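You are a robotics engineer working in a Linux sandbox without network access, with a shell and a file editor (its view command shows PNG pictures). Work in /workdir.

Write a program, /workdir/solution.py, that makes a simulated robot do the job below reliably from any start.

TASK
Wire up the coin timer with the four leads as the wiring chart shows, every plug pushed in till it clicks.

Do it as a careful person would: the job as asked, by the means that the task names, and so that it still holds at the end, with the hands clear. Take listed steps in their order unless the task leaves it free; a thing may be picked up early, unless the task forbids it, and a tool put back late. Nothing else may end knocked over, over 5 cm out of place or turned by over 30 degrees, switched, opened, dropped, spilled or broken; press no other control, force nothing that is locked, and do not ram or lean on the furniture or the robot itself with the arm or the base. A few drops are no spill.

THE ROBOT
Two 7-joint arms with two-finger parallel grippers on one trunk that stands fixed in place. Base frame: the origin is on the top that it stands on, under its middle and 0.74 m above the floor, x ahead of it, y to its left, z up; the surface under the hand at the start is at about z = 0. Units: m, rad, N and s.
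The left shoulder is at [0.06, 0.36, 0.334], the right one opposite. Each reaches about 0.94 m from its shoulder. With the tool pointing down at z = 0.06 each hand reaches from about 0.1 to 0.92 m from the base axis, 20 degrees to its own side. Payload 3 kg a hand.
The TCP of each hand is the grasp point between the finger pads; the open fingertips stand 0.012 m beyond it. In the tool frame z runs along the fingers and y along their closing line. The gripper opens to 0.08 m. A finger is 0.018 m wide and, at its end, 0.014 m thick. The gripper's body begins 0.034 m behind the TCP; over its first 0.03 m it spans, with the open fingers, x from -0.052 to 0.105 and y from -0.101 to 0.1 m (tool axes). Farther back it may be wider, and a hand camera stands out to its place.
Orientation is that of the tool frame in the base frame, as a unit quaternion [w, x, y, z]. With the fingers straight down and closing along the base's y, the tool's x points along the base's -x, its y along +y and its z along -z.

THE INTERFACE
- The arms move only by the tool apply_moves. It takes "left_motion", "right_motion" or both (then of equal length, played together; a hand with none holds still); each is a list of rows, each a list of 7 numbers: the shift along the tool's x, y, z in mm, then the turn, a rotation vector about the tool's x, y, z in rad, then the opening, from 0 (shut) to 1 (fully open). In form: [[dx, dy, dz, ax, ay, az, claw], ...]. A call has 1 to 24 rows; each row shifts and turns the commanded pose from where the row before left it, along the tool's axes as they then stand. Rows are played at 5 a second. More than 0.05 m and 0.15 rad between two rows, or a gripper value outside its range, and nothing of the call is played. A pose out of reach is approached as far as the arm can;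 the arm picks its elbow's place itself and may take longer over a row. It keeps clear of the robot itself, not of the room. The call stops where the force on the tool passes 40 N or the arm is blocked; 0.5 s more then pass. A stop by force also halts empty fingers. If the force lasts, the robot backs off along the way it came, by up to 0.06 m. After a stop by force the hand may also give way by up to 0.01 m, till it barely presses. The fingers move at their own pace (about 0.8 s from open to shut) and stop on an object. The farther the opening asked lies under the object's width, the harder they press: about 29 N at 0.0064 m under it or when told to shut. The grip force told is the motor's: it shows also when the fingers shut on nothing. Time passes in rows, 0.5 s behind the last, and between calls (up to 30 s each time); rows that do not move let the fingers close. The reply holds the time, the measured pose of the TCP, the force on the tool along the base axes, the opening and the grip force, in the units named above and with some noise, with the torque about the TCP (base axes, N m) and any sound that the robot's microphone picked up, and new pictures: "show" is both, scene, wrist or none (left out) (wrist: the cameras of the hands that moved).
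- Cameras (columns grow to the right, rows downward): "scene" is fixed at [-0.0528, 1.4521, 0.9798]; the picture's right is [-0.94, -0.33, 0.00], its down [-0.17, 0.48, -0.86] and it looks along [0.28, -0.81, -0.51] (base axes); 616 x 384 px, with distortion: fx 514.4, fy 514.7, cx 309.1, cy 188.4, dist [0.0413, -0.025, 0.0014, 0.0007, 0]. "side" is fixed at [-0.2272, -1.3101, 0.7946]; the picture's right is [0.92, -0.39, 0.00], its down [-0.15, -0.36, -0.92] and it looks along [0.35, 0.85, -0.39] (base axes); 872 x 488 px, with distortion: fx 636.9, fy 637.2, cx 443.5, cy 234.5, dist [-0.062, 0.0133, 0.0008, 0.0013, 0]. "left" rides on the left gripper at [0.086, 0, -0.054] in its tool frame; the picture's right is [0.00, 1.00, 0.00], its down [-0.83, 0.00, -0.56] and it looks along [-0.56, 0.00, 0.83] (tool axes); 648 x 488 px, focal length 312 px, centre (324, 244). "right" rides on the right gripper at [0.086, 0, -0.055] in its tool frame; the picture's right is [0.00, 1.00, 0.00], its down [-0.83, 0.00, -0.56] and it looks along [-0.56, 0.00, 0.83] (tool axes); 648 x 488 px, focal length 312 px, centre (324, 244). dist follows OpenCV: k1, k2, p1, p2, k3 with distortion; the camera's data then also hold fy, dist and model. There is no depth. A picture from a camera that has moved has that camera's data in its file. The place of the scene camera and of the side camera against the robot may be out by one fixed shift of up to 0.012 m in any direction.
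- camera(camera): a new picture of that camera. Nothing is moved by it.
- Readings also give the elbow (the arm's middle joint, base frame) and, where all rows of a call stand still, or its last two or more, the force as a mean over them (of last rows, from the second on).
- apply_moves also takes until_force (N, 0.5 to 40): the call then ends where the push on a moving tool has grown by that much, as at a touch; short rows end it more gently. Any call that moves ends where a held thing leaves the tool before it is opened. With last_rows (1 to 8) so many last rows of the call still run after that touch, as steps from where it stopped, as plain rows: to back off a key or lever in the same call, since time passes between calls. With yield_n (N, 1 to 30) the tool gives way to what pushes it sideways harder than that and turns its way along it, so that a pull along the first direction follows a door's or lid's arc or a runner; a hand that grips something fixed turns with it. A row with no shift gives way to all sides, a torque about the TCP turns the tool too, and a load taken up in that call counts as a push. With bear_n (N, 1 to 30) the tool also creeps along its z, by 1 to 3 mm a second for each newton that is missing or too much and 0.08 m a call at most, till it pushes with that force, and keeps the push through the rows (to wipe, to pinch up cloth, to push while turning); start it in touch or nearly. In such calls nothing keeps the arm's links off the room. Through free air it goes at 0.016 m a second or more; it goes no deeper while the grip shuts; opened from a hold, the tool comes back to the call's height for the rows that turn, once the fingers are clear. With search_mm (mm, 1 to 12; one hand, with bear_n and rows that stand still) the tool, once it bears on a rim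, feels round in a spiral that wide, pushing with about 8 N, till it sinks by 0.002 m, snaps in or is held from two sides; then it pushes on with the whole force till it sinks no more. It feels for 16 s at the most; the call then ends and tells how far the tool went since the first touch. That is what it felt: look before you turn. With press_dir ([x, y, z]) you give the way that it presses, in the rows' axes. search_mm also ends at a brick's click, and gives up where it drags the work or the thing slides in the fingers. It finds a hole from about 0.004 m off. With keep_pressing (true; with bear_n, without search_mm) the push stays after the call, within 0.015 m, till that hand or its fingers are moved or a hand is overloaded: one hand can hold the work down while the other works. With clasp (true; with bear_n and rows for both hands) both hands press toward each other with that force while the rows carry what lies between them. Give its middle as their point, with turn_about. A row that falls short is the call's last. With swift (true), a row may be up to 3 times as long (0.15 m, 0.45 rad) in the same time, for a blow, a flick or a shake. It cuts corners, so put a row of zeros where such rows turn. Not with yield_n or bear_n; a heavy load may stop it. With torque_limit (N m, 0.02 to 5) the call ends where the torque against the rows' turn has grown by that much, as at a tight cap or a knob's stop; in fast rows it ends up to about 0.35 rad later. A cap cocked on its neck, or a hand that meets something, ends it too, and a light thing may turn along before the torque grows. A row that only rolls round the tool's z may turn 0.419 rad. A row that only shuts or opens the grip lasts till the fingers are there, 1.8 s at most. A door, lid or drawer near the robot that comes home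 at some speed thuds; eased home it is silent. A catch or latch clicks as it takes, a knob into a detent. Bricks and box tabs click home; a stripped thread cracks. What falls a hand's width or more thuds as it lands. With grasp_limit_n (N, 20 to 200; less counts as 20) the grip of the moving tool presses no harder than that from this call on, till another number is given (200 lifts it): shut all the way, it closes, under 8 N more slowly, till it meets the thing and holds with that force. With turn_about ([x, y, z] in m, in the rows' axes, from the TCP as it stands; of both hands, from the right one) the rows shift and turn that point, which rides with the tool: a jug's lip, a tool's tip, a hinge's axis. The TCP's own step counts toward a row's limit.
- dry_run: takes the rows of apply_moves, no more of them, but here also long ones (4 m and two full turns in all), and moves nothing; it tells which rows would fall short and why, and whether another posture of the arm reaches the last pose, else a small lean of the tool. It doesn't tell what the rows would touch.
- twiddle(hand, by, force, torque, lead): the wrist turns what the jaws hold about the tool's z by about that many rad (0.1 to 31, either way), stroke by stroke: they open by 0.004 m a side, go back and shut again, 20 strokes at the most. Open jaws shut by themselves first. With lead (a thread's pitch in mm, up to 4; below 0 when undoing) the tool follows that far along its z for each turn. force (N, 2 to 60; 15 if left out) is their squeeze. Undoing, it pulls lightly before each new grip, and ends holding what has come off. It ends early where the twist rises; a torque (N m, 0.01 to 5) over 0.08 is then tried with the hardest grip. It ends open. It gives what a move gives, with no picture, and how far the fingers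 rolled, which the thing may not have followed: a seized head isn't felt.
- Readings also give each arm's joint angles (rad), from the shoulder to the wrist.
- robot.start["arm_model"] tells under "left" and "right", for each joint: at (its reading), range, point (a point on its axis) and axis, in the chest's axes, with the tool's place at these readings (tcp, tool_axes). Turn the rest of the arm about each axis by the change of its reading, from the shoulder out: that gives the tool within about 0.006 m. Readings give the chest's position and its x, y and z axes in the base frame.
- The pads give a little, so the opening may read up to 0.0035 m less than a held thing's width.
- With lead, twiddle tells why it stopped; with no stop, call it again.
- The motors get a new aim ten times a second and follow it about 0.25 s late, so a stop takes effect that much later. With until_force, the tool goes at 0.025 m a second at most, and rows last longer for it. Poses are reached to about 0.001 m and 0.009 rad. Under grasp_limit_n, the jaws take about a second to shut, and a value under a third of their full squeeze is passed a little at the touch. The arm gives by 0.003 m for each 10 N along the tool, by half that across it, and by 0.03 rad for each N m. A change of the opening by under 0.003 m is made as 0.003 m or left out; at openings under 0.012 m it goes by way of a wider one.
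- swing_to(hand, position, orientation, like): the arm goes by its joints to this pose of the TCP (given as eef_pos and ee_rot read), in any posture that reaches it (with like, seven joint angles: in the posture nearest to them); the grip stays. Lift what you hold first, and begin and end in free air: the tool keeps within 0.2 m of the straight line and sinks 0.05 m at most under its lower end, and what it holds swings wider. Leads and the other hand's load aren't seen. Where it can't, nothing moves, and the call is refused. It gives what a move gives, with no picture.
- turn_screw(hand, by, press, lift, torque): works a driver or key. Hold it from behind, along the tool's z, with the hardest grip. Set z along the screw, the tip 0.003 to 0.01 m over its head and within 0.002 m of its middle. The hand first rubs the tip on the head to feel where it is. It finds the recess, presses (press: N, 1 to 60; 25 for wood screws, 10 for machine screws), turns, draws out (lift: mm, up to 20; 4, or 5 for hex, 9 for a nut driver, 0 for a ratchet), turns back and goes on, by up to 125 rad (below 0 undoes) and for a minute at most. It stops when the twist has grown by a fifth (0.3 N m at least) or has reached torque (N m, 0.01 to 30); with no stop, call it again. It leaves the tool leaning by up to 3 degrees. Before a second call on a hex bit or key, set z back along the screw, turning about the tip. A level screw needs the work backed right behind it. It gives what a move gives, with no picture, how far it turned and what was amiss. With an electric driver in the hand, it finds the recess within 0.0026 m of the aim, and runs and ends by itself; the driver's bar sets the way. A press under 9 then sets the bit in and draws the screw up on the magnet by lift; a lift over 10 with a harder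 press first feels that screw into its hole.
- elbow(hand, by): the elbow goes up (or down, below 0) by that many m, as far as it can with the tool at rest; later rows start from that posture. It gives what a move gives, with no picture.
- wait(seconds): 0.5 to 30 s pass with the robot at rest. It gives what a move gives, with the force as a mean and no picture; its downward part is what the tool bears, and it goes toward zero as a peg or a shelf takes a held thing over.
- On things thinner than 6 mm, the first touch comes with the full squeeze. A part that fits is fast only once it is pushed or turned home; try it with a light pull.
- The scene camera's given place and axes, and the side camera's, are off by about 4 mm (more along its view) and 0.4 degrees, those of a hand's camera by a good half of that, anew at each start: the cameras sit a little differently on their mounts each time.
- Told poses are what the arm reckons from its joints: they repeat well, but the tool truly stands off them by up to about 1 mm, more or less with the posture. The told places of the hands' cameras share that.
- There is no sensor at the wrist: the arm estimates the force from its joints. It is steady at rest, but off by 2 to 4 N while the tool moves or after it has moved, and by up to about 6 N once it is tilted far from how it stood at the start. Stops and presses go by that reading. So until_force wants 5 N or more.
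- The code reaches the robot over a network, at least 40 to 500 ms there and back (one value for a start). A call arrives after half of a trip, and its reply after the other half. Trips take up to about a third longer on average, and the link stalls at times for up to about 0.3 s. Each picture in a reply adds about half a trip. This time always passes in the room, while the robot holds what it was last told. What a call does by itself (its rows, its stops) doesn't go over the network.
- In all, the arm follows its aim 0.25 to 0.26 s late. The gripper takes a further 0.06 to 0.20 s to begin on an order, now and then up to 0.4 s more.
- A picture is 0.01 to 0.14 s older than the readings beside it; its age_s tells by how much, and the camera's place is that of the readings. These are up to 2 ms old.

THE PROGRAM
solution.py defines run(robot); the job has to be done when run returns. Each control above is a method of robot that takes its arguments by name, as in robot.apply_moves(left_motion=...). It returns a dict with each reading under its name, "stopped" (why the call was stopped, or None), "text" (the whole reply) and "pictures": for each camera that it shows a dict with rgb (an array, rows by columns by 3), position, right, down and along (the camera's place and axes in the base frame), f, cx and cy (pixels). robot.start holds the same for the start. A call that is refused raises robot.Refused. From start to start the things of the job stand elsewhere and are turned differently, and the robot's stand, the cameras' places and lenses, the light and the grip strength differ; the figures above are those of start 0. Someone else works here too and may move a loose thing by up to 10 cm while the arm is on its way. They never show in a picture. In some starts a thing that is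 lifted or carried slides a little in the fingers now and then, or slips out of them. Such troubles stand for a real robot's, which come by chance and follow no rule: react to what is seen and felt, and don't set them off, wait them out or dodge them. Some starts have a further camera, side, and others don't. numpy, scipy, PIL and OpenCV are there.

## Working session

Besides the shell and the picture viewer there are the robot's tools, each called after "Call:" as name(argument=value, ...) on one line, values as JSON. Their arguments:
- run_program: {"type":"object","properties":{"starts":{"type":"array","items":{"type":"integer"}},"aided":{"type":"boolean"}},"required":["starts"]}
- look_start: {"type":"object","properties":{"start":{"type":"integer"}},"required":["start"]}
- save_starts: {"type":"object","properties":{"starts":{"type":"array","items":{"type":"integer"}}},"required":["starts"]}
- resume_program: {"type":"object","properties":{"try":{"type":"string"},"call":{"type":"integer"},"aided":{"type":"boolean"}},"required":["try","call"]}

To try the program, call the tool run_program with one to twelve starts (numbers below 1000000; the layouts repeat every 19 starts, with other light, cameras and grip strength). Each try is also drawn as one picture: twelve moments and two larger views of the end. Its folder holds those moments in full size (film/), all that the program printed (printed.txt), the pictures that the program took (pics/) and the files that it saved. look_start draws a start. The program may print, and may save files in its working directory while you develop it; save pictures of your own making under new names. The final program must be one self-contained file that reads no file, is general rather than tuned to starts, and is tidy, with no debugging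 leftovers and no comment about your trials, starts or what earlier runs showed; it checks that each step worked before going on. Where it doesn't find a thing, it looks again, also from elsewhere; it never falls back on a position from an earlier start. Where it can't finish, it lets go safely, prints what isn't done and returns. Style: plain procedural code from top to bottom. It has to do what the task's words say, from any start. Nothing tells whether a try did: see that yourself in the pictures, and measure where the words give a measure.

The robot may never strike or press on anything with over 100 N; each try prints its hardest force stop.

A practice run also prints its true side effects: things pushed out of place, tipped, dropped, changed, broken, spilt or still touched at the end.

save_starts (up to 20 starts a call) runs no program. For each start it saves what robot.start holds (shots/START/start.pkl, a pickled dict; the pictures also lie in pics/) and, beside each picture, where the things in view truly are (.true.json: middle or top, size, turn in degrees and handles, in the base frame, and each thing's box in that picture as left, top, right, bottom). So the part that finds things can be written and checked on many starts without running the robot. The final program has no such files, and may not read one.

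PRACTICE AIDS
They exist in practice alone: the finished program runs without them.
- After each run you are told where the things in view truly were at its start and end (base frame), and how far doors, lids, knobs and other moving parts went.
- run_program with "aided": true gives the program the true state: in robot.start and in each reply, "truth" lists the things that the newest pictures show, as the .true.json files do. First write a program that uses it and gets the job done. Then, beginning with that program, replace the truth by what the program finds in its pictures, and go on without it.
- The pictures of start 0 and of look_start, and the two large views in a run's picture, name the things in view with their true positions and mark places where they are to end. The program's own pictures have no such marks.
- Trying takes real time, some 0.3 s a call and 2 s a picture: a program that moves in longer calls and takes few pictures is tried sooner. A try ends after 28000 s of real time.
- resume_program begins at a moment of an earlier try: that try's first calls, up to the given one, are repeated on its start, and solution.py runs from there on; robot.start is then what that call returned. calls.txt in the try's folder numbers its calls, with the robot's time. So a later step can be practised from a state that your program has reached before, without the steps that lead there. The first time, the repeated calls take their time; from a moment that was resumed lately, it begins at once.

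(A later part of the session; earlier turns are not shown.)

Call:
run_program(starts=[0,1,2,3,4,5,7,8,9,10,12,17], aided=true)

```text
start 0: the program ran to its end; ended at 1366 s after 517 calls; force stops 1, the hardest at 40 N; side effects: none; picture: runs/022_start0/film.png
truly, at the start (base frame, m): green lead middle [0.263, 0.317, 0.003]; green plug middle [0.362, 0.394, 0.007], turned -81.0 degrees; green plug middle [0.382, 0.275, 0.007], turned -81.0 degrees; red lead middle [0.283, 0.088, 0.003]; red plug middle [0.398, 0.135, 0.007], turned -97.0 degrees; red plug middle [0.384, 0.016, 0.007], turned -97.0 degrees; blue lead middle [0.28, -0.008, 0.004]; blue plug middle [0.375, 0.071, 0.007], turned -79.0 degrees; blue plug middle [0.398, -0.047, 0.007], turned -79.0 degrees; yellow lead middle [0.26, -0.194, 0.003]; yellow plug middle [0.361, -0.12, 0.007], turned -83.0 degrees; yellow plug middle [0.377, -0.239, 0.007], turned -83.0 degrees; wiring chart middle [0.641, 0.073, 0.163], turned -87.0 degrees
truly, at the end (base frame, m): green lead middle [0.24, 0.002, 0.006]; green plug middle [0.32, 0.105, 0.009], turned -72.0 degrees; green plug middle [0.367, -0.047, 0.01], turned -87.0 degrees; red lead middle [0.327, 0.258, 0.018]; red plug middle [0.426, 0.355, 0.042], turned -89.0 degrees; red plug middle [0.426, 0.162, 0.042], turned -90.0 degrees; blue lead middle [0.326, -0.079, 0.02]; blue plug middle [0.426, 0.018, 0.042], turned -90.0 degrees; blue plug middle [0.426, -0.175, 0.042], turned -91.0 degrees; yellow lead middle [0.326, 0.157, 0.019]; yellow plug middle [0.427, 0.252, 0.042], turned -90.0 degrees; yellow plug middle [0.428, 0.066, 0.042], turned -90.0 degrees; tall bamboo middle [0.365, -0.33, 0.099], turned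 -55.0 degrees; wiring chart middle [0.641, 0.073, 0.163], turned -87.0 degrees; pine sprig middle [0.368, -0.764, 0.07], turned -90.0 degrees; purple kale rosette middle [0.29, -0.345, 0.044], turned -90.0 degrees
Stopped: too many setbacks. Not plugged in: LID LOCK, timer LOCK.

start 1: the program ran to its end; ended at 1489 s after 514 calls; force stops 0; side effects: none; picture: runs/022_start1/film.png
truly, at the start (base frame, m): green lead middle [0.281, 0.301, 0.004]; green plug middle [0.407, 0.3, 0.007], turned -119.0 degrees; green plug middle [0.349, 0.195, 0.007], turned -119.0 degrees; red lead middle [0.27, 0.242, 0.003]; red plug middle [0.394, 0.248, 0.007], turned -116.0 degrees; red plug middle [0.341, 0.14, 0.007], turned -116.0 degrees; blue lead middle [0.26, 0.023, 0.003]; blue plug middle [0.368, 0.085, 0.007], turned -89.0 degrees; blue plug middle [0.37, -0.035, 0.007], turned -89.0 degrees; yellow lead middle [0.21, -0.127, 0.003]; yellow plug middle [0.336, -0.13, 0.007], turned -120.0 degrees; yellow plug middle [0.276, -0.234, 0.007], turned -120.0 degrees; wiring chart middle [0.627, 0.124, 0.163], turned -92.0 degrees
truly, at the end (base frame, m): green lead middle [0.326, 0.021, 0.017]; green plug middle [0.428, 0.114, 0.042], turned -90.0 degrees; green plug middle [0.428, -0.072, 0.041], turned -91.0 degrees; red lead middle [0.326, 0.258, 0.019]; red plug middle [0.426, 0.355, 0.042], turned -90.0 degrees; red plug middle [0.426, 0.162, 0.042], turned -90.0 degrees; blue lead middle [0.326, -0.079, 0.019]; blue plug middle [0.426, 0.018, 0.041], turned -90.0 degrees; blue plug middle [0.426, -0.175, 0.042], turned -90.0 degrees; yellow lead middle [0.24, 0.112, 0.005]; yellow plug middle [0.367, 0.064, 0.008], turned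 98.0 degrees; yellow plug middle [0.321, 0.222, 0.007], turned 119.0 degrees; wiring chart middle [0.627, 0.124, 0.163], turned -92.0 degrees; chestnut jelly bar middle [0.29, 0.74, 0.012], turned -95.0 degrees; tall bamboo middle [0.365, -0.33, 0.099], turned -55.0 degrees; purple kale rosette middle [0.29, -0.345, 0.044], turned -90.0 degrees
Stopped: too many setbacks. Not plugged in: COIN ACCEPTOR, timer COIN.

start 2: the program ran to its end; ended at 850 s after 353 calls; force stops 0; side effects: none; picture: runs/022_start2/film.png
truly, at the start (base frame, m): green lead middle [0.28, 0.363, 0.003]; green plug middle [0.377, 0.444, 0.007], turned -79.0 degrees; green plug middle [0.401, 0.326, 0.007], turned -79.0 degrees; red lead middle [0.218, 0.161, 0.004]; red plug middle [0.327, 0.208, 0.007], turned -98.0 degrees; red plug middle [0.326, 0.086, 0.007], turned -101.0 degrees; blue lead middle [0.26, 0.06, 0.003]; blue plug middle [0.345, 0.154, 0.007], turned -72.0 degrees; blue plug middle [0.38, 0.039, 0.007], turned -72.0 degrees; yellow lead middle [0.287, -0.085, 0.003]; yellow plug middle [0.404, -0.038, 0.007], turned -97.0 degrees; yellow plug middle [0.39, -0.157, 0.007], turned -97.0 degrees; wiring chart middle [0.615, 0.005, 0.163], turned -90.0 degrees; tall bamboo middle [0.365, -0.33, 0.099], turned -55.0 degrees
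truly, at the end (base frame, m): green lead middle [0.251, 0.367, 0.003]; green plug middle [0.377, 0.444, 0.007], turned -78.0 degrees; green plug middle [0.341, 0.29, 0.007], turned -90.0 degrees; red lead middle [0.326, 0.258, 0.02]; red plug middle [0.426, 0.355, 0.042], turned -90.0 degrees; red plug middle [0.426, 0.162, 0.042], turned -90.0 degrees; blue lead middle [0.313, -0.03, 0.025]; blue plug middle [0.347, 0.123, 0.015], turned -172.0 degrees; blue plug middle [0.364, -0.122, 0.017], turned -82.0 degrees; yellow lead middle [0.326, 0.16, 0.019]; yellow plug middle [0.428, 0.252, 0.042], turned -90.0 degrees; yellow plug middle [0.428, 0.066, 0.042], turned -90.0 degrees; pine sprig middle [0.368, -0.764, 0.07], turned -90.0 degrees; wiring chart middle [0.615, 0.005, 0.163], turned -90.0 degrees; sprig stand middle [0.33, -0.8, 0.014], turned -90.0 degrees
Stopped: too many setbacks. Not plugged in: LID LOCK, WATER VALVE, timer LOCK, timer VALVE.

start 3: the program ran to its end; ended at 1218 s after 471 calls; force stops 0; side effects: none; picture: runs/022_start3/film.png
truly, at the start (base frame, m): green lead middle [0.259, 0.208, 0.003]; green plug middle [0.351, 0.292, 0.007], turned -76.0 degrees; green plug middle [0.382, 0.176, 0.007], turned -77.0 degrees; red lead middle [0.229, 0.168, 0.004]; red plug middle [0.337, 0.231, 0.007], turned -89.0 degrees; red plug middle [0.339, 0.111, 0.007], turned -89.0 degrees; blue lead middle [0.285, -0.01, 0.003]; blue plug middle [0.377, 0.072, 0.007], turned -80.0 degrees; blue plug middle [0.405, -0.045, 0.007], turned -77.0 degrees; yellow lead middle [0.256, -0.016, 0.004]; yellow plug middle [0.377, 0.0, 0.007], turned -115.0 degrees; yellow plug middle [0.339, -0.117, 0.007], turned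 -113.0 degrees; wiring chart middle [0.641, 0.117, 0.163], turned -89.0 degrees; tall bamboo middle [0.365, -0.33, 0.099], turned -55.0 degrees; desk bell middle [0.89, -0.06, 0.031], turned -90.0 degrees; short bamboo middle [0.365, -0.385, 0.069], turned -140.0 degrees
truly, at the end (base frame, m): green lead middle [0.326, 0.022, 0.018]; green plug middle [0.427, 0.114, 0.042], turned -91.0 degrees; green plug middle [0.428, -0.072, 0.042], turned -90.0 degrees; red lead middle [0.327, 0.257, 0.019]; red plug middle [0.426, 0.355, 0.043], turned -90.0 degrees; red plug middle [0.426, 0.162, 0.042], turned -90.0 degrees; blue lead middle [0.326, -0.078, 0.021]; blue plug middle [0.426, 0.018, 0.042], turned -90.0 degrees; blue plug middle [0.426, -0.175, 0.042], turned -90.0 degrees; yellow lead middle [0.298, 0.182, 0.016]; yellow plug middle [0.428, 0.252, 0.043], turned -90.0 degrees; yellow plug middle [0.37, 0.068, 0.01], turned -109.0 degrees; wiring chart middle [0.641, 0.117, 0.163], turned -89.0 degrees; chestnut jelly bar middle [0.29, 0.74, 0.012], turned -95.0 degrees
Stopped: too many setbacks. Not plugged in: timer COIN.

start 4: the program ran to its end; ended at 1145 s after 531 calls; force stops 0; side effects: none; picture: runs/022_start4/film.png
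truly, at the start (base frame, m): green lead middle [0.257, 0.275, 0.003]; green plug middle [0.381, 0.296, 0.007], turned -109.0 degrees; green plug middle [0.343, 0.182, 0.007], turned -106.0 degrees; red lead middle [0.227, 0.155, 0.004]; red plug middle [0.33, 0.233, 0.007], turned -81.0 degrees; red plug middle [0.339, 0.105, 0.007], turned -83.0 degrees; blue lead middle [0.243, 0.002, 0.003]; blue plug middle [0.351, 0.062, 0.007], turned -90.0 degrees; blue plug middle [0.352, -0.058, 0.007], turned -90.0 degrees; yellow lead middle [0.27, -0.112, 0.003]; yellow plug middle [0.403, -0.104, 0.007], turned -122.0 degrees; yellow plug middle [0.339, -0.205, 0.007], turned -122.0 degrees; wiring chart middle [0.625, 0.094, 0.163], turned -87.0 degrees; tall bamboo middle [0.365, -0.33, 0.099], turned -55.0 degrees; short bamboo middle [0.365, -0.385, 0.069], turned -140.0 degrees; purple kale rosette middle [0.29, -0.345, 0.044], turned -90.0 degrees
truly, at the end (base frame, m): green lead middle [0.326, 0.02, 0.02]; green plug middle [0.428, 0.114, 0.042], turned -90.0 degrees; green plug middle [0.428, -0.072, 0.042], turned -90.0 degrees; red lead middle [0.327, 0.259, 0.019]; red plug middle [0.426, 0.355, 0.042], turned -90.0 degrees; red plug middle [0.426, 0.162, 0.042], turned -90.0 degrees; blue lead middle [0.327, -0.078, 0.019]; blue plug middle [0.426, 0.018, 0.042], turned -90.0 degrees; blue plug middle [0.426, -0.175, 0.042], turned -90.0 degrees; yellow lead middle [0.327, 0.148, 0.019]; yellow plug middle [0.428, 0.252, 0.042], turned -90.0 degrees; yellow plug middle [0.428, 0.066, 0.042], turned -90.0 degrees; pine sprig middle [0.368, -0.764, 0.07], turned -90.0 degrees; wiring chart middle [0.625, 0.094, 0.163], turned -87.0 degrees; sprig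 stand middle [0.33, -0.8, 0.014], turned -90.0 degrees
All four leads are plugged in.

start 5: the program ran to its end; ended at 1148 s after 459 calls; force stops 0; side effects: none; picture: runs/022_start5/film.png
truly, at the start (base frame, m): green lead middle [0.236, 0.408, 0.004]; green plug middle [0.339, 0.48, 0.007], turned -84.0 degrees; green plug middle [0.352, 0.361, 0.007], turned -82.0 degrees; red lead middle [0.27, 0.309, 0.004]; red plug middle [0.393, 0.317, 0.007], turned -116.0 degrees; red plug middle [0.343, 0.207, 0.007], turned -116.0 degrees; blue lead middle [0.288, 0.232, 0.003]; blue plug middle [0.412, 0.224, 0.007], turned -123.0 degrees; blue plug middle [0.347, 0.123, 0.007], turned -123.0 degrees; yellow lead middle [0.265, -0.077, 0.003]; yellow plug middle [0.311, 0.04, 0.007], turned -50.0 degrees; yellow plug middle [0.388, -0.052, 0.007], turned -50.0 degrees; wiring chart middle [0.629, 0.153, 0.163], turned -89.0 degrees; tall bamboo middle [0.365, -0.28, 0.099], turned -55.0 degrees
truly, at the end (base frame, m): green lead middle [0.257, 0.105, 0.006]; green plug middle [0.368, 0.11, 0.009], turned -121.0 degrees; green plug middle [0.348, 0.022, 0.009], turned -106.0 degrees; red lead middle [0.326, 0.31, 0.02]; red plug middle [0.426, 0.405, 0.042], turned -90.0 degrees; red plug middle [0.426, 0.212, 0.042], turned -90.0 degrees; blue lead middle [0.327, -0.026, 0.019]; blue plug middle [0.426, 0.068, 0.042], turned -90.0 degrees; blue plug middle [0.426, -0.125, 0.043], turned -90.0 degrees; yellow lead middle [0.244, 0.271, 0.005]; yellow plug middle [0.389, 0.265, 0.01], turned -108.0 degrees; yellow plug middle [0.292, 0.189, 0.007], turned -94.0 degrees; wiring chart middle [0.629, 0.153, 0.163], turned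 -89.0 degrees; tall bamboo middle [0.365, -0.28, 0.099], turned -55.0 degrees
Stopped: too many setbacks. Not plugged in: COIN ACCEPTOR, LID LOCK, timer COIN, timer LOCK.

start 7: the program ran to its end; ended at 1432 s after 531 calls; force stops 0; side effects: none; picture: runs/022_start7/film.png
truly, at the start (base frame, m): green lead middle [0.267, 0.371, 0.003]; green plug middle [0.389, 0.403, 0.007], turned -104.0 degrees; green plug middle [0.36, 0.286, 0.007], turned -104.0 degrees; red lead middle [0.195, 0.135, 0.004]; red plug middle [0.298, 0.204, 0.007], turned -85.0 degrees; red plug middle [0.309, 0.083, 0.007], turned -86.0 degrees; blue lead middle [0.272, 0.048, 0.003]; blue plug middle [0.341, 0.151, 0.007], turned -63.0 degrees; blue plug middle [0.397, 0.045, 0.007], turned -63.0 degrees; yellow lead middle [0.193, -0.045, 0.004]; yellow plug middle [0.302, 0.018, 0.007], turned -89.0 degrees; yellow plug middle [0.305, -0.102, 0.007], turned -88.0 degrees; wiring chart middle [0.623, 0.156, 0.163], turned -90.0 degrees; desk bell middle [0.89, -0.06, 0.031], turned -90.0 degrees; tall bamboo middle [0.365, -0.33, 0.099], turned -55.0 degrees
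truly, at the end (base frame, m): green lead middle [0.326, 0.018, 0.019]; green plug middle [0.428, 0.114, 0.043], turned -89.0 degrees; green plug middle [0.428, -0.072, 0.042], turned -90.0 degrees; red lead middle [0.326, 0.258, 0.02]; red plug middle [0.426, 0.355, 0.042], turned -90.0 degrees; red plug middle [0.426, 0.162, 0.042], turned -91.0 degrees; blue lead middle [0.327, -0.077, 0.019]; blue plug middle [0.426, 0.018, 0.042], turned -90.0 degrees; blue plug middle [0.426, -0.175, 0.042], turned -90.0 degrees; yellow lead middle [0.201, 0.154, 0.007]; yellow plug middle [0.29, 0.25, 0.01], turned 24.0 degrees; yellow plug middle [0.315, 0.139, 0.01], turned -68.0 degrees; wiring chart middle [0.623, 0.156, 0.163], turned -90.0 degrees; chestnut jelly bar middle [0.29, 0.74, 0.012], turned -95.0 degrees
Stopped: too many setbacks. Not plugged in: COIN ACCEPTOR, timer COIN.

start 8: the program ran to its end; ended at 986 s after 455 calls; force stops 0; side effects: none; picture: runs/022_start8/film.png
truly, at the start (base frame, m): green lead middle [0.279, 0.432, 0.003]; green plug middle [0.385, 0.5, 0.007], turned -86.0 degrees; green plug middle [0.394, 0.38, 0.007], turned -86.0 degrees; red lead middle [0.283, 0.183, 0.004]; red plug middle [0.392, 0.223, 0.007], turned -93.0 degrees; red plug middle [0.387, 0.103, 0.007], turned -93.0 degrees; blue lead middle [0.281, 0.07, 0.003]; blue plug middle [0.385, 0.139, 0.007], turned -85.0 degrees; blue plug middle [0.394, 0.019, 0.007], turned -85.0 degrees; yellow lead middle [0.187, 0.046, 0.003]; yellow plug middle [0.294, 0.112, 0.007], turned -88.0 degrees; yellow plug middle [0.301, -0.008, 0.007], turned -87.0 degrees; wiring chart middle [0.637, 0.134, 0.163], turned -92.0 degrees
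truly, at the end (base frame, m): green lead middle [0.326, 0.122, 0.018]; green plug middle [0.428, 0.214, 0.042], turned -90.0 degrees; green plug middle [0.428, 0.028, 0.042], turned -90.0 degrees; red lead middle [0.327, 0.369, 0.022]; red plug middle [0.426, 0.454, 0.043], turned -90.0 degrees; red plug middle [0.426, 0.262, 0.042], turned -90.0 degrees; blue lead middle [0.217, -0.032, 0.004]; blue plug middle [0.362, -0.043, 0.008], turned -112.0 degrees; blue plug middle [0.243, -0.145, 0.009], turned -125.0 degrees; yellow lead middle [0.263, 0.271, 0.007]; yellow plug middle [0.393, 0.328, 0.009], turned -91.0 degrees; yellow plug middle [0.338, 0.159, 0.008], turned -107.0 degrees; wiring chart middle [0.637, 0.134, 0.163], turned -92.0 degrees; chestnut jelly bar middle [0.29, 0.84, 0.012], turned -95.0 degrees
Stopped: too many setbacks. Not plugged in: COIN ACCEPTOR, WATER VALVE, timer COIN, timer VALVE.

start 9: the program ran to its end; ended at 829 s after 402 calls; force stops 0; side effects: none; picture: runs/022_start9/film.png
truly, at the start (base frame, m): green lead middle [0.275, 0.253, 0.003]; green plug middle [0.388, 0.313, 0.007], turned -90.0 degrees; green plug middle [0.383, 0.193, 0.007], turned -93.0 degrees; red lead middle [0.283, 0.22, 0.004]; red plug middle [0.393, 0.28, 0.007], turned -90.0 degrees; red plug middle [0.391, 0.16, 0.007], turned -91.0 degrees; blue lead middle [0.214, 0.075, 0.003]; blue plug middle [0.337, 0.09, 0.007], turned -112.0 degrees; blue plug middle [0.292, -0.021, 0.007], turned -112.0 degrees; yellow lead middle [0.287, -0.212, 0.003]; yellow plug middle [0.383, -0.132, 0.007], turned -79.0 degrees; yellow plug middle [0.407, -0.249, 0.007], turned -79.0 degrees; wiring chart middle [0.648,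 0.072, 0.163], turned -92.0 degrees; tall bamboo middle [0.365, -0.33, 0.099], turned -55.0 degrees
truly, at the end (base frame, m): green lead middle [0.276, 0.254, 0.003]; green plug middle [0.389, 0.314, 0.007], turned -88.0 degrees; green plug middle [0.385, 0.195, 0.007], turned -91.0 degrees; red lead middle [0.284, 0.221, 0.004]; red plug middle [0.393, 0.28, 0.007], turned -90.0 degrees; red plug middle [0.392, 0.16, 0.007], turned -91.0 degrees; blue lead middle [0.327, -0.078, 0.02]; blue plug middle [0.426, 0.018, 0.042], turned -90.0 degrees; blue plug middle [0.426, -0.175, 0.042], turned -90.0 degrees; yellow lead middle [0.291, -0.185, 0.003]; yellow plug middle [0.393, -0.11, 0.007], turned -89.0 degrees; yellow plug middle [0.407, -0.248, 0.007], turned -85.0 degrees; wiring chart middle [0.648, 0.072, 0.163], turned -92.0 degrees; chestnut jelly bar middle [0.29, 0.74, 0.012], turned -95.0 degrees
Stopped: too many setbacks. Not plugged in: COIN ACCEPTOR, LID LOCK, POWER SUPPLY, timer COIN, timer LOCK, timer POWER.

start 10: the program ran to its end; ended at 1523 s after 535 calls; force stops 0; side effects: none; picture: runs/022_start10/film.png
truly, at the start (base frame, m): green lead middle [0.266, 0.387, 0.003]; green plug middle [0.391, 0.376, 0.007], turned -123.0 degrees; green plug middle [0.326, 0.276, 0.007], turned -123.0 degrees; red lead middle [0.26, 0.078, 0.003]; red plug middle [0.326, 0.183, 0.007], turned -61.0 degrees; red plug middle [0.384, 0.078, 0.007], turned -61.0 degrees; blue lead middle [0.274, -0.125, 0.004]; blue plug middle [0.331, -0.014, 0.007], turned -56.0 degrees; blue plug middle [0.397, -0.114, 0.007], turned -56.0 degrees; yellow lead middle [0.247, -0.194, 0.003]; yellow plug middle [0.372, -0.184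, 0.007], turned -113.0 degrees; yellow plug middle [0.324, -0.294, 0.007], turned -113.0 degrees; wiring chart middle [0.64, 0.056, 0.163], turned -88.0 degrees; tall bamboo middle [0.365, -0.38, 0.099], turned -55.0 degrees
truly, at the end (base frame, m): green lead middle [0.266, 0.387, 0.003]; green plug middle [0.391, 0.376, 0.007], turned -123.0 degrees; green plug middle [0.326, 0.276, 0.007], turned -123.0 degrees; red lead middle [0.326, 0.208, 0.02]; red plug middle [0.426, 0.305, 0.042], turned -89.0 degrees; red plug middle [0.426, 0.112, 0.042], turned -90.0 degrees; blue lead middle [0.328, -0.128, 0.018]; blue plug middle [0.426, -0.032, 0.042], turned -90.0 degrees; blue plug middle [0.426, -0.225, 0.043], turned -90.0 degrees; yellow lead middle [0.253, 0.169, 0.035]; yellow plug middle [0.269, 0.21, 0.012], turned 67.0 degrees; yellow plug middle [0.347, 0.075, 0.01], turned 88.0 degrees; wiring chart middle [0.64, 0.056, 0.163], turned -88.0 degrees; chestnut jelly bar middle [0.29, 0.69, 0.012], turned -95.0 degrees
Stopped: too many setbacks. Not plugged in: COIN ACCEPTOR, LID LOCK, timer COIN, timer LOCK.

start 12: the program ran to its end; ended at 1056 s after 437 calls; force stops 0; side effects: none; picture: runs/022_start12/film.png
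truly, at the start (base frame, m): green lead middle [0.269, 0.354, 0.003]; green plug middle [0.321, 0.469, 0.007], turned -53.0 degrees; green plug middle [0.393, 0.373, 0.007], turned -53.0 degrees; red lead middle [0.248, 0.146, 0.003]; red plug middle [0.367, 0.182, 0.007], turned -102.0 degrees; red plug middle [0.342, 0.065, 0.007], turned -105.0 degrees; blue lead middle [0.262, 0.076, 0.004]; blue plug middle [0.381, 0.114, 0.007], turned -101.0 degrees; blue plug middle [0.357, -0.003, 0.007], turned -101.0 degrees; yellow lead middle [0.169, -0.131, 0.003]; yellow plug middle [0.269, -0.054, 0.007], turned -81.0 degrees; yellow plug middle [0.288, -0.172, 0.007], turned -81.0 degrees; wiring chart middle [0.639, 0.099, 0.163], turned -88.0 degrees; tall bamboo middle [0.365, -0.28, 0.099], turned -55.0 degrees
truly, at the end (base frame, m): green lead middle [0.221, 0.03, 0.004]; green plug middle [0.323, 0.102, 0.008], turned -84.0 degrees; green plug middle [0.335, 0.0, 0.008], turned -76.0 degrees; red lead middle [0.327, 0.309, 0.02]; red plug middle [0.426, 0.405, 0.043], turned -90.0 degrees; red plug middle [0.426, 0.212, 0.042], turned -90.0 degrees; blue lead middle [0.327, -0.029, 0.02]; blue plug middle [0.426, 0.068, 0.042], turned -90.0 degrees; blue plug middle [0.426, -0.125, 0.042], turned -90.0 degrees; yellow lead middle [0.213, 0.27, 0.004]; yellow plug middle [0.34, 0.278, 0.009], turned -106.0 degrees; yellow plug middle [0.295, 0.199, 0.007], turned -99.0 degrees; wiring chart middle [0.639, 0.099, 0.163], turned -88.0 degrees; chestnut jelly bar middle [0.29, 0.79, 0.012], turned -95.0 degrees
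Stopped: too many setbacks. Not plugged in: COIN ACCEPTOR, LID LOCK, timer COIN, timer LOCK.

start 17: the program ran to its end; ended at 1374 s after 587 calls; force stops 0; side effects: rig yellow lead is still touched; picture: runs/022_start17/film.png
truly, at the start (base frame, m): green lead middle [0.141, 0.167, 0.004]; green plug middle [0.232, 0.251, 0.007], turned -75.0 degrees; green plug middle [0.264, 0.136, 0.007], turned -78.0 degrees; red lead middle [0.222, 0.106, 0.004]; red plug middle [0.337, 0.182, 0.007], turned -80.0 degrees; red plug middle [0.32, 0.062, 0.007], turned -76.0 degrees; blue lead middle [0.19, 0.006, 0.004]; blue plug middle [0.313, -0.006, 0.007], turned -126.0 degrees; blue plug middle [0.246, -0.105, 0.007], turned -126.0 degrees; yellow lead middle [0.181, -0.18, 0.003]; yellow plug middle [0.306, -0.199, 0.007], turned -127.0 degrees; yellow plug middle [0.234, -0.295, 0.007], turned -127.0 degrees; wiring chart middle [0.595, 0.107, 0.163], turned -89.0 degrees; desk bell middle [0.84, -0.11, 0.031], turned -90.0 degrees; tall bamboo middle [0.315, -0.38, 0.099], turned -55.0 degrees
truly, at the end (base frame, m): green lead middle [0.187, -0.014, 0.004]; green plug middle [0.316, 0.004, 0.009], turned -104.0 degrees; green plug middle [0.266, -0.098, 0.008], turned -103.0 degrees; red lead middle [0.302, 0.194, 0.026]; red plug middle [0.376, 0.305, 0.042], turned 90.0 degrees; red plug middle [0.376, 0.112, 0.042], turned 90.0 degrees; blue lead middle [0.277, -0.126, 0.019]; blue plug middle [0.376, -0.032, 0.043], turned -90.0 degrees; blue plug middle [0.376, -0.225, 0.042], turned -90.0 degrees; yellow lead middle [0.087, -0.222, 0.003]; yellow plug middle [0.157, -0.149, 0.007], turned -90.0 degrees; yellow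 plug middle [0.231, -0.289, 0.007], turned -104.0 degrees; wiring chart middle [0.595, 0.107, 0.163], turned -89.0 degrees; pine sprig middle [0.318, -0.814, 0.07], turned -90.0 degrees; sprig stand middle [0.28, -0.85, 0.014], turned -90.0 degrees; tall bamboo middle [0.315, -0.38, 0.099], turned -55.0 degrees
Stopped: too many setbacks. Not plugged in: COIN ACCEPTOR, LID LOCK, timer COIN, timer LOCK.
```

```bash
cd /workdir/dev; for k in 0 1 2 3; do python lb.py $k 022; done
```

```text
/workdir/runs/022_start0
rig 440.5 90.5 [2.8 -3.0 0.3] [-0.4 0.4 2.6]; rolls; 
@14 h0 rL[41 46 -8] rR[55 -74 -7] yL[81 -211 6] yR[65 -330 6] gL[79 306 11] gR[58 187 11] bL[64 -19 10] bR[42 -137 10] rygb; P16.3 yL(50,-200); yL r l10 sh ; 
@28 h0 yL[48 -201 -2] rgby; P15.1 bR; bR r l30 ; !F5; !srch; OK; 
@52 h1 bL[61 -26 35] rgyb; P13.6 bL; bL r l30 ; !F5; !srch; OK; 
@74 h2 rgyb; P12.5 rL(100,150)~(100,25); rL r l30 sh ; 
@93 h2 rL[95 153 -4] rR[111 43 -16] gybr; P10.7 rR; rR r l30 ; !F5; !srch; OK; 
@112 h3 gybr; P16.4 yL(50,-200)~(100,-325); yL l l10 sh ; !F3; 
@136 h3 yR[132 -289 -17] gbry; P15.6 rL; rL r l30 sh ; !F5; !srch; OK; 
@164 h4 gbyr; P10.1 yL(200,112)~(200,-62); yL r l10 sh ; 
@182 h4 yL[198 115 -7] yR[220 -39 -28] gbry; ODD y[200 113 -5]z9 t79; P10.3 yL(200,112)~(200,-62); yL r l10 sh ; 
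@200 h4 gbry; P10.5 yL(200,112)~(200,-62); yL r l0 sh ; 
@217 h4 gbry; P10.0 yL(200,112)~(200,-12); yL r l0 sh ; 
@234 h4 yR[229 5 -24] gbry; P8.9 gR(75,-125)~(100,0); gR r l10 sh ; 
@251 h4 gL[137 -34 12] gR[75 -128 17] bryg; ODD g[78 -127 13]z9 t79; P8.4 gL(125,-50); gL r l10 sh ; !F3; 
@267 h4 gL[125 -50 -2] bryg; P8.5 gL(125,-50); gL r l10 sh ; 
@283 h4 bryg; P8.7 gL(125,-50); gL r l10 sh ; !F3; 
@299 h4 bryg; P8.9 gL(125,-50); gL r l10 sh ; !F3; 
@315 h4 bryg; P9.1 gL(125,-50); gL r l10 sh ; 
@331 h4 bryg; P9.3 yL(100,138)~(100,12); yL r l0 sh ; !F3; 
@349 h4 yL[96 141 -18] yR[122 30 -20] brgy; ODD y[101 139 -15]z10 t77; P4.1 yR; yR r l30 ; !F7; !srch; OK; 
@371 h5 yL[91 135 16] brgy; ODD y[94 133 17]z10 t75; P4.0 yL; yL r l30 ; !F6; !srch; ! apply  row 6 (right hand): the force on the tool passed its limit at; OK; move short [6.2 -1.4 1.6] 0.021; 
@396 h6 brgy; P11.7 gR(100,-138)~(100,38); gR r l10 sh ; !F3; 
@414 h6 gL[118 19 16] gR[99 -138 2] brgy; ODD y[17 161 0]z42 t89; P5.9 gR(75,-138)~(100,38); gR r l10 sh ; 
@433 h6 gR[75 -138 10] bryg; ODD g[126 12 146]z12 t76 g[78 -138 5]z9 t79; P11.4 gL(125,-50)~(100,-175); hangs; gL r l10 sh ; !F3; 
@452 h6 gL[119 -48 -8] gR[111 -158 -8] bryg; P6.6 gL(100,38)~(100,-138); gL r l10 sh ; 
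@471 h6 gL[97 38 -4] gR[117 -116 -17] bryg; ODD g[118 -114 -20]z10 t77; P11.9 gL(125,-50)~(100,-175); hangs; No; P12.2 gR(100,-175)~(100,-50); gR l l10 sh ; !F3; 
@495 h6 gL[121 -69 11] gR[96 -174 15] bryg; ODD g[97 -176 11]z9 t79; P6.2 gR(75,-138)~(100,38); gR l l10 sh ; END real 3.25e+03 cpu 57.2 
/workdir/runs/022_start1
rig 440.5 90.0 [0.7 -1.1 0.8] [-3.9 -0.8 4.0]; rolls; 
@14 h0 rL[44 159 -25] rR[98 51 -26] yL[106 -219 -32] yR[165 -322 -31] gL[33 212 -28] gR[91 107 -27] bL[71 -5 0] bR[70 -125 1] rygb; P16.1 yL(50,-200)~(100,-325); yL l l10 sh ; !F3; 
@36 h0 yL[49 -197 -9] yR[124 -303 -21] rgby; P14.9 bR(100,-150); bR l l10 sh ; 
@52 h0 bR[98 -149 -3] rgyb; P13.9 bL; bL l l30 ; !F5; !srch; OK; 
@71 h1 rgyb; P12.9 bR; bR l l30 sh ; OK; 
@92 h2 rgyb; P12.8 gR(100,-138)~(100,-12); gR r l10 sh ; !F3; 
@116 h2 gL[110 -27 14] gR[97 -138 7] rybg; ODD g[101 -137 4]z9 t79; P11.0 rR(100,25)~(100,150); rR r l10 sh ; 
@135 h2 rL[119 131 19] rR[97 24 11] ybgr; P9.9 rL; rL r l30 ; !F5; !srch; OK; 
@154 h3 rR[86 38 -40] ybgr; P10.1 rR; rR r l30 ; !F5; !srch; OK; 
@176 h4 ybgr; P8.9 gL(175,75)~(175,-50); gL r l10 sh ; !F3; 
@195 h4 gL[174 78 -10] gR[196 -27 -12] ybrg; P8.6 gR(150,-62); gR r l10 sh ; 
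@210 h4 gR[148 -62 0] ybrg; P6.9 gL; gL r l30 ; !F5; !srch; OK; 
@233 h5 gR[128 -82 -18] ybrg; P12.1 gR; hangs; No; P12.3 gL(175,75)~(175,-50); ! apply   heard: pop (2.5 1 -1.1); laydown; PULLOUT gL True; 
@247 h4 gL[72 28 -15] ybrg; P9.6 gL(175,75)~(175,-50); gL r l10 sh ; !F3; 
@266 h4 gL[175 78 -14] gR[200 -27 -12] ybrg; P9.2 gR(150,-62); gR r l10 sh ; 
@282 h4 gL[172 75 -1] gR[148 -62 0] ybrg; P7.0 gL; gL r l30 ; !F5; !srch; OK; 
@303 h5 gR[127 -83 -15] ybrg; P12.2 gR; hangs; No; P13.0 gL(175,75)~(175,-50); ! apply   heard: pop (1.3 0.9 -1); laydown; PULLOUT gL True; 
@317 h4 gL[73 27 -17] ybrg; P10.1 gL(175,75)~(175,-50); gL r l10 sh ; 
@336 h4 gL[174 79 -13] gR[198 -26 -12] ybrg; P9.4 gR; gR r l30 ; !F6; !srch; OK; 
@358 h5 gL[157 62 59] ybrg; P6.1 gL; gL r l30 ; !F7; !srch; OK; move short [3.3 -2.8 2.1] 0.00194; 
@381 h6 ybrg; P7.1 yL(75,138)~(100,-38); yL r l10 sh ; move short [1.7 3.3 -1.9] 0.00633; laydown; !F3; 
@400 h6 yL[107 -67 25] yR[53 -114 -16] rgyb; ODD y[57 -112 -19]z10 t75; P7.1 yR(125,50)~(100,175); yR r l10 sh ; 
@419 h6 yL[146 157 50] yR[135 52 -42] rbgy; ODD y[139 54 -41]z9 t78; P4.5 yR(125,50)~(100,175); yR r l10 sh ; !F3; 
@438 h6 yL[175 173 62] rbgy; P6.8 yR(75,-25)~(100,150); yR r l10 sh ; !F3; 
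@456 h6 yL[126 118 17] yR[77 -32 1] rbgy; ODD y[73 -31 -176]z10 t103 y[123 119 -164]z7 t90; P4.9 yR(125,50)~(100,175); yR r l10 sh  w 14.8 err [-7.5 -0.4 2.2] 179; !F3; 
@475 h6 yL[131 164 12] yR[121 52 12] rbgy; ODD y[118 53 -168]z7 t90 y[128 165 -169]z7 t90; P8.4 yR(75,-25)~(100,150); yR r l10 sh ; 
@493 h6 yL[143 139 26] yR[73 -25 9] rbgy; ODD y[145 142 -63]z10 t80; P5.3 yR(75,-25)~(100,150); yR r l10 sh ; END real 3.37e+03 cpu 61.2 
/workdir/runs/022_start2
rig 437.0 90.5 [-0.4 -1.8 -1.3] [3.2 1.4 -7.6]; rolls; 
@14 h0 rL[112 119 -6] rR[113 -5 -12] yL[37 -128 -7] yR[50 -249 -8] gL[65 354 13] gR[40 236 13] bL[95 64 18] bR[59 -51 19] rygb; P15.8 gR(100,200); gR r l30 sh  w 14.9 err [-1.7 0.7 -0.0] 1; !F3; 
@28 h0 gR[101 201 2] ybrg; P15.5 rL(100,150); rL r l10 sh ; 
@43 h0 rL[98 151 2] ybgr; P14.4 rR; rR r l30  w 14.9 err [-2.3 0.9 0.0] -1; !F5; !srch; OK; 
@61 h1 bL[183 37 35] ybgr; ODD b[93 63 18]z7 t90; P13.5 rL; rL r l30  w 14.9 err [-2.6 0.9 0.0] 0; !F5; !srch; OK; 
@80 h2 bL[95 64 18] ybgr; P12.6 bR(100,-175)~(100,0); bR r l10 sh ; 
@98 h2 bL[119 -20 24] bR[97 -177 8] ygrb; P10.7 bL; bL r l30  w 14.9 err [-1.7 0.0 0.0] -1; !F5; !srch; OK; 
@117 h3 ygrb; ODD b[94 -180 4]z9 t80; P9.8 bR; bR r l30 ; OK; 
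@141 h4 ygrb; P8.7 yL(50,125)~(100,0); yL r l30 sh  w 14.9 err [-2.9 0.8 -0.0] 0; 
@164 h4 yL[45 128 -12] yR[112 12 -22] grby; P6.8 yR; yR r l30  w 14.9 err [-2.5 0.8 0.0] 0; !F4; !srch; OK; 
@183 h5 grby; ODD y[44 126 -3]z9 t79; P5.8 yL; yL r l30 ; !F7; !srch; push False [-6.4 0.7 10.9] ih (-4.81 2.54) true [1.1 -0.1 2.1] 79 -1 port [0.0 -0.5 -2.3] 0.513 F [-2.0 0.0 -0.8]; after [-0.6 -0.1 0.7] 73 -2; !F6; !srch; OK; 
@214 h6 grby; P4.7 gR(75,-138)~(100,38); hangs; gR r l10 None w 26.2 line 18; False; 
@225 h6 grby; P6.2 gR(75,-138)~(100,38); hangs; gR r l10 None w 26.2 line 18; False; 
@233 h5 MISSING:bL grby; P14.4 bR(75,-213)~(100,-88); !refused swing_to it found no way there; nothing moved; swing failed right [1.9,0.7,-1.0,1.8,0.6,1.8,0.2] [2.5,1.5,-1.7,2.8,1.5,1.2,-0.3]; ! apply   heard: pop (0.4 1.5 -0.5); laydown; PULLOUT bR True; 
@251 h4 bR[70 -225 -8] MISSING:bL gryb; P10.1 bR(75,-213)~(100,-88); bR l l10 sh ; ! apply   heard: pop (-1 -0.6 -0.8); 
@276 h4 bL[89 33 130] bR[70 -217 51] gryb; ODD b[90 34 -82]z15 t66 b[74 -213 8]z17 t47; P9.5 bR(75,-213)~(100,-88); bR l sk-24 l10 sh None w 26.2 line 10; False; 
@283 h4 gryb; P11.0 bR(75,-213)~(100,-88); bR l sk-24 l10 sh None w 26.2 line 10; False; 
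@290 h4 gryb; P12.5 bR(75,-213)~(100,-88); bR l sk-24 l30 sh None w 26.2 line 10; False; 
@297 h4 gryb; P14.0 bR(75,-213)~(100,-88); bR l sk-24 l10 sh None w 26.2 line 10; False; 
@304 h4 gryb; P15.5 bR(75,-213)~(100,-88); bR l sk-24 l10 sh None w 26.2 line 10; False; 
@310 h4 gryb; P17.0 bR(75,-213)~(100,-88); bR l sk-24 l30 sh None w 26.2 line 10; False; 
@317 h4 gryb; P17.3 bL(100,-62)~(100,-188); No; P17.8 bL(50,25)~(100,-150); No; P18.3 bL(50,-112)~(100,-238); No; P18.5 bR(75,-213)~(100,-88); bR l sk-24 l30 sh None w 26.2 line 10; False; 
@324 h4 gryb; P17.1 bL(100,-62)~(100,-188); No; P17.6 bL(50,25)~(100,-150); No; P18.2 bL(50,-112)~(100,-238); No; P18.7 bL(150,-112)~(100,-238); No; P19.4 bL(150,-38)~(100,-162); No; P20.0 bR(75,-213)~(100,-88); bR l sk-24 l10 sh None w 26.2 line 10; False; 
@330 h4 gryb; P17.6 bL(100,-62)~(100,-188); No; P18.0 bL(50,25)~(100,-150); No; P18.6 bL(50,-112)~(100,-238); No; P19.1 bL(150,-112)~(100,-238); No; P19.8 bL(150,-38)~(100,-162); No; P20.9 bL(50,-62)~(100,-188); No; P21.5 bR(75,-213)~(100,-88); bR l sk-24 l10 sh None w 26.2 line 10; False; 
@336 h4 gryb; P17.4 bL(100,-62)~(100,-188); No; P17.9 bL(50,25)~(100,-150); No; P18.4 bL(50,-112)~(100,-238); No; P19.0 bL(150,-112)~(100,-238); No; P19.6 bL(150,-38)~(100,-162); No; P20.8 bL(50,-62)~(100,-188); No; P21.5 bL(100,38)~(100,-138); No; P22.0 bL(100,-125)~(100,-250); No; P23.0 bR(75,-213)~(100,-88); bR l sk-24 l10 sh None w 26.2 line 10; False; 
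@342 h4 gryb; P17.5 bL(100,-62)~(100,-188); No; P18.0 bL(50,25)~(100,-150); No; P18.5 bL(50,-112)~(100,-238); No; P19.1 bL(150,-112)~(100,-238); No; P19.7 bL(150,-38)~(100,-162); No; P20.9 bL(50,-62)~(100,-188); No; P21.6 bL(100,38)~(100,-138); No; P22.1 bL(100,-125)~(100,-250); No; P23.2 bL(200,25)~(200,-150); No; P23.8 bL(200,112)~(200,-62); No; P24.3 bL(200,-125)~(200,-250); No; P24.5 bR(75,-213)~(100,-88); bR l sk-24 l10 sh None w 26.2 line 10; False; 
@348 h4 gryb; P17.7 bL(100,-62)~(100,-188); No; P18.1 bL(50,25)~(100,-150); No; P18.7 bL(50,-112)~(100,-238); No; P19.2 bL(150,-112)~(100,-238); No; P19.9 bL(150,-38)~(100,-162); No; P21.0 bL(50,-62)~(100,-188); No; P21.7 bL(100,38)~(100,-138); No; P22.2 bL(100,-125)~(100,-250); No; P23.4 bL(200,25)~(200,-150); No; P24.0 bL(200,112)~(200,-62); No; P24.5 bL(200,-125)~(200,-250); No; P25.3 bL(200,-62)~(200,-188); No; END real 1.97e+03 cpu 64 
/workdir/runs/022_start3
rig 438.0 88.5 [-1.3 -0.9 2.0] [-0.0 1.8 -2.0]; rolls; 
@14 h0 rL[102 140 2] rR[100 20 1] yL[65 -92 -26] yR[104 -208 -24] gL[89 201 15] gR[59 85 14] bL[63 -19 10] bR[36 -138 13] grby; P15.0 yR(225,-188)~(225,-62); yR l l10 sh ; !F3; 
@36 h0 yL[253 -86 16] yR[227 -192 12] grby; P13.1 bR; bR l l30 ; !F5; !srch; OK; 
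@55 h1 bL[61 -22 35] gryb; P11.6 bL; bL l l30 ; !F4; !srch; OK; 
@74 h2 gryb; P12.1 rL(100,163)~(100,-12); rL r l10 sh ; 
@98 h2 rL[98 163 -6] rR[117 3 -28] gybr; P16.5 rR; rR r l30 ; !F5; !srch; OK; 
@116 h3 gybr; P16.7 rL; No; P17.9 rL(100,150); !F7; rL r sk-24 l10 sh None w 33 line 26; False; 
@126 h3 gybr; P19.3 rL(100,150); rL r sk-12 l10 sh None w 30 line 23; False; 
@134 h3 gybr; P20.7 rL(100,150); !F7; rL r sk-24 l0 sh None w 33 line 26; False; 
@143 h3 gybr; P21.3 rR(100,150)~(100,275); ! apply   heard: pop (-1.2 -1.8 -0.2); laydown; PULLOUT rR True; 
@156 h2 rR[100 48 4] gybr; P16.8 rL; No; P18.0 rL(100,150); rL r l10 sh None w 26 line 23; False; 
@165 h2 gybr; P11.8 rR(100,112)~(100,288); No; P12.5 rR(50,163)~(100,288); No; P13.0 rL(100,150); rL r l10 sh None w 26 line 23; False; 
@173 h2 gybr; P12.4 rR(100,150)~(100,275); No; P13.1 rR(100,-25)~(100,150); rR r l10 sh ; !F3; 
@191 h2 rL[115 124 22] rR[99 -29 4] gybr; P12.2 rL(100,150); rL r l10 sh ; 
@206 h2 rL[98 149 2] rR[96 -24 -11] gybr; P10.6 rR; rR r l30 ; OK; 
@226 h3 gybr; P9.6 rL; rL r l30 ; !F5; !srch; OK; 
@245 h4 gybr; P8.3 gL(100,-38)~(100,-162); gL r l10 sh ; 
@263 h4 gL[99 -39 -6] gR[122 -155 -15] ybrg; P11.9 gR(100,-162)~(100,12); gR l l10 sh ; !F3; 
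@287 h4 gL[123 -11 16] gR[100 -164 4] ybrg; P6.8 gL; gL l l30 ; !F5; !srch; OK; 
@310 h5 gR[96 -158 -25] ybrg; P5.7 gR; gR l l30 ; !F7; !srch; OK; 
@333 h6 ybrg; P4.7 yR(75,-25)~(100,150); yR l l10 sh ; !F3; 
@352 h6 yL[119 129 24] yR[71 -26 4] brgy; ODD y[72 -25 3]z9 t79; P4.3 yR(125,50)~(100,175); yR r l10 sh ; !F3; 
@378 h6 yL[148 169 24] yR[126 46 17] brgy; ODD y[126 49 19]z9 t79; P4.5 yR(75,-25)~(100,150); yR r l10 sh ; 
@397 h6 yL[112 136 28] yR[76 -28 4] brgy; ODD y[76 -26 2]z10 t77; P4.7 yR(125,50)~(100,175); yR r l10 sh ; !F3; 
@415 h6 yL[128 158 18] yR[124 46 12] brgy; ODD y[124 48 12]z9 t78; P4.9 yR(75,-25)~(100,150); yR r l10 sh ; 
@433 h6 yL[142 141 34] yR[76 -29 11] brgy; ODD y[77 -26 9]z10 t76; P5.1 yR(75,-25)~(100,150); yR r l10 sh ; !F3; 
@451 h6 yL[108 136 26] brgy; P2.4 yL; yL r l30 ; !F5; !srch; OK; END real 2.85e+03 cpu 71.8 
```

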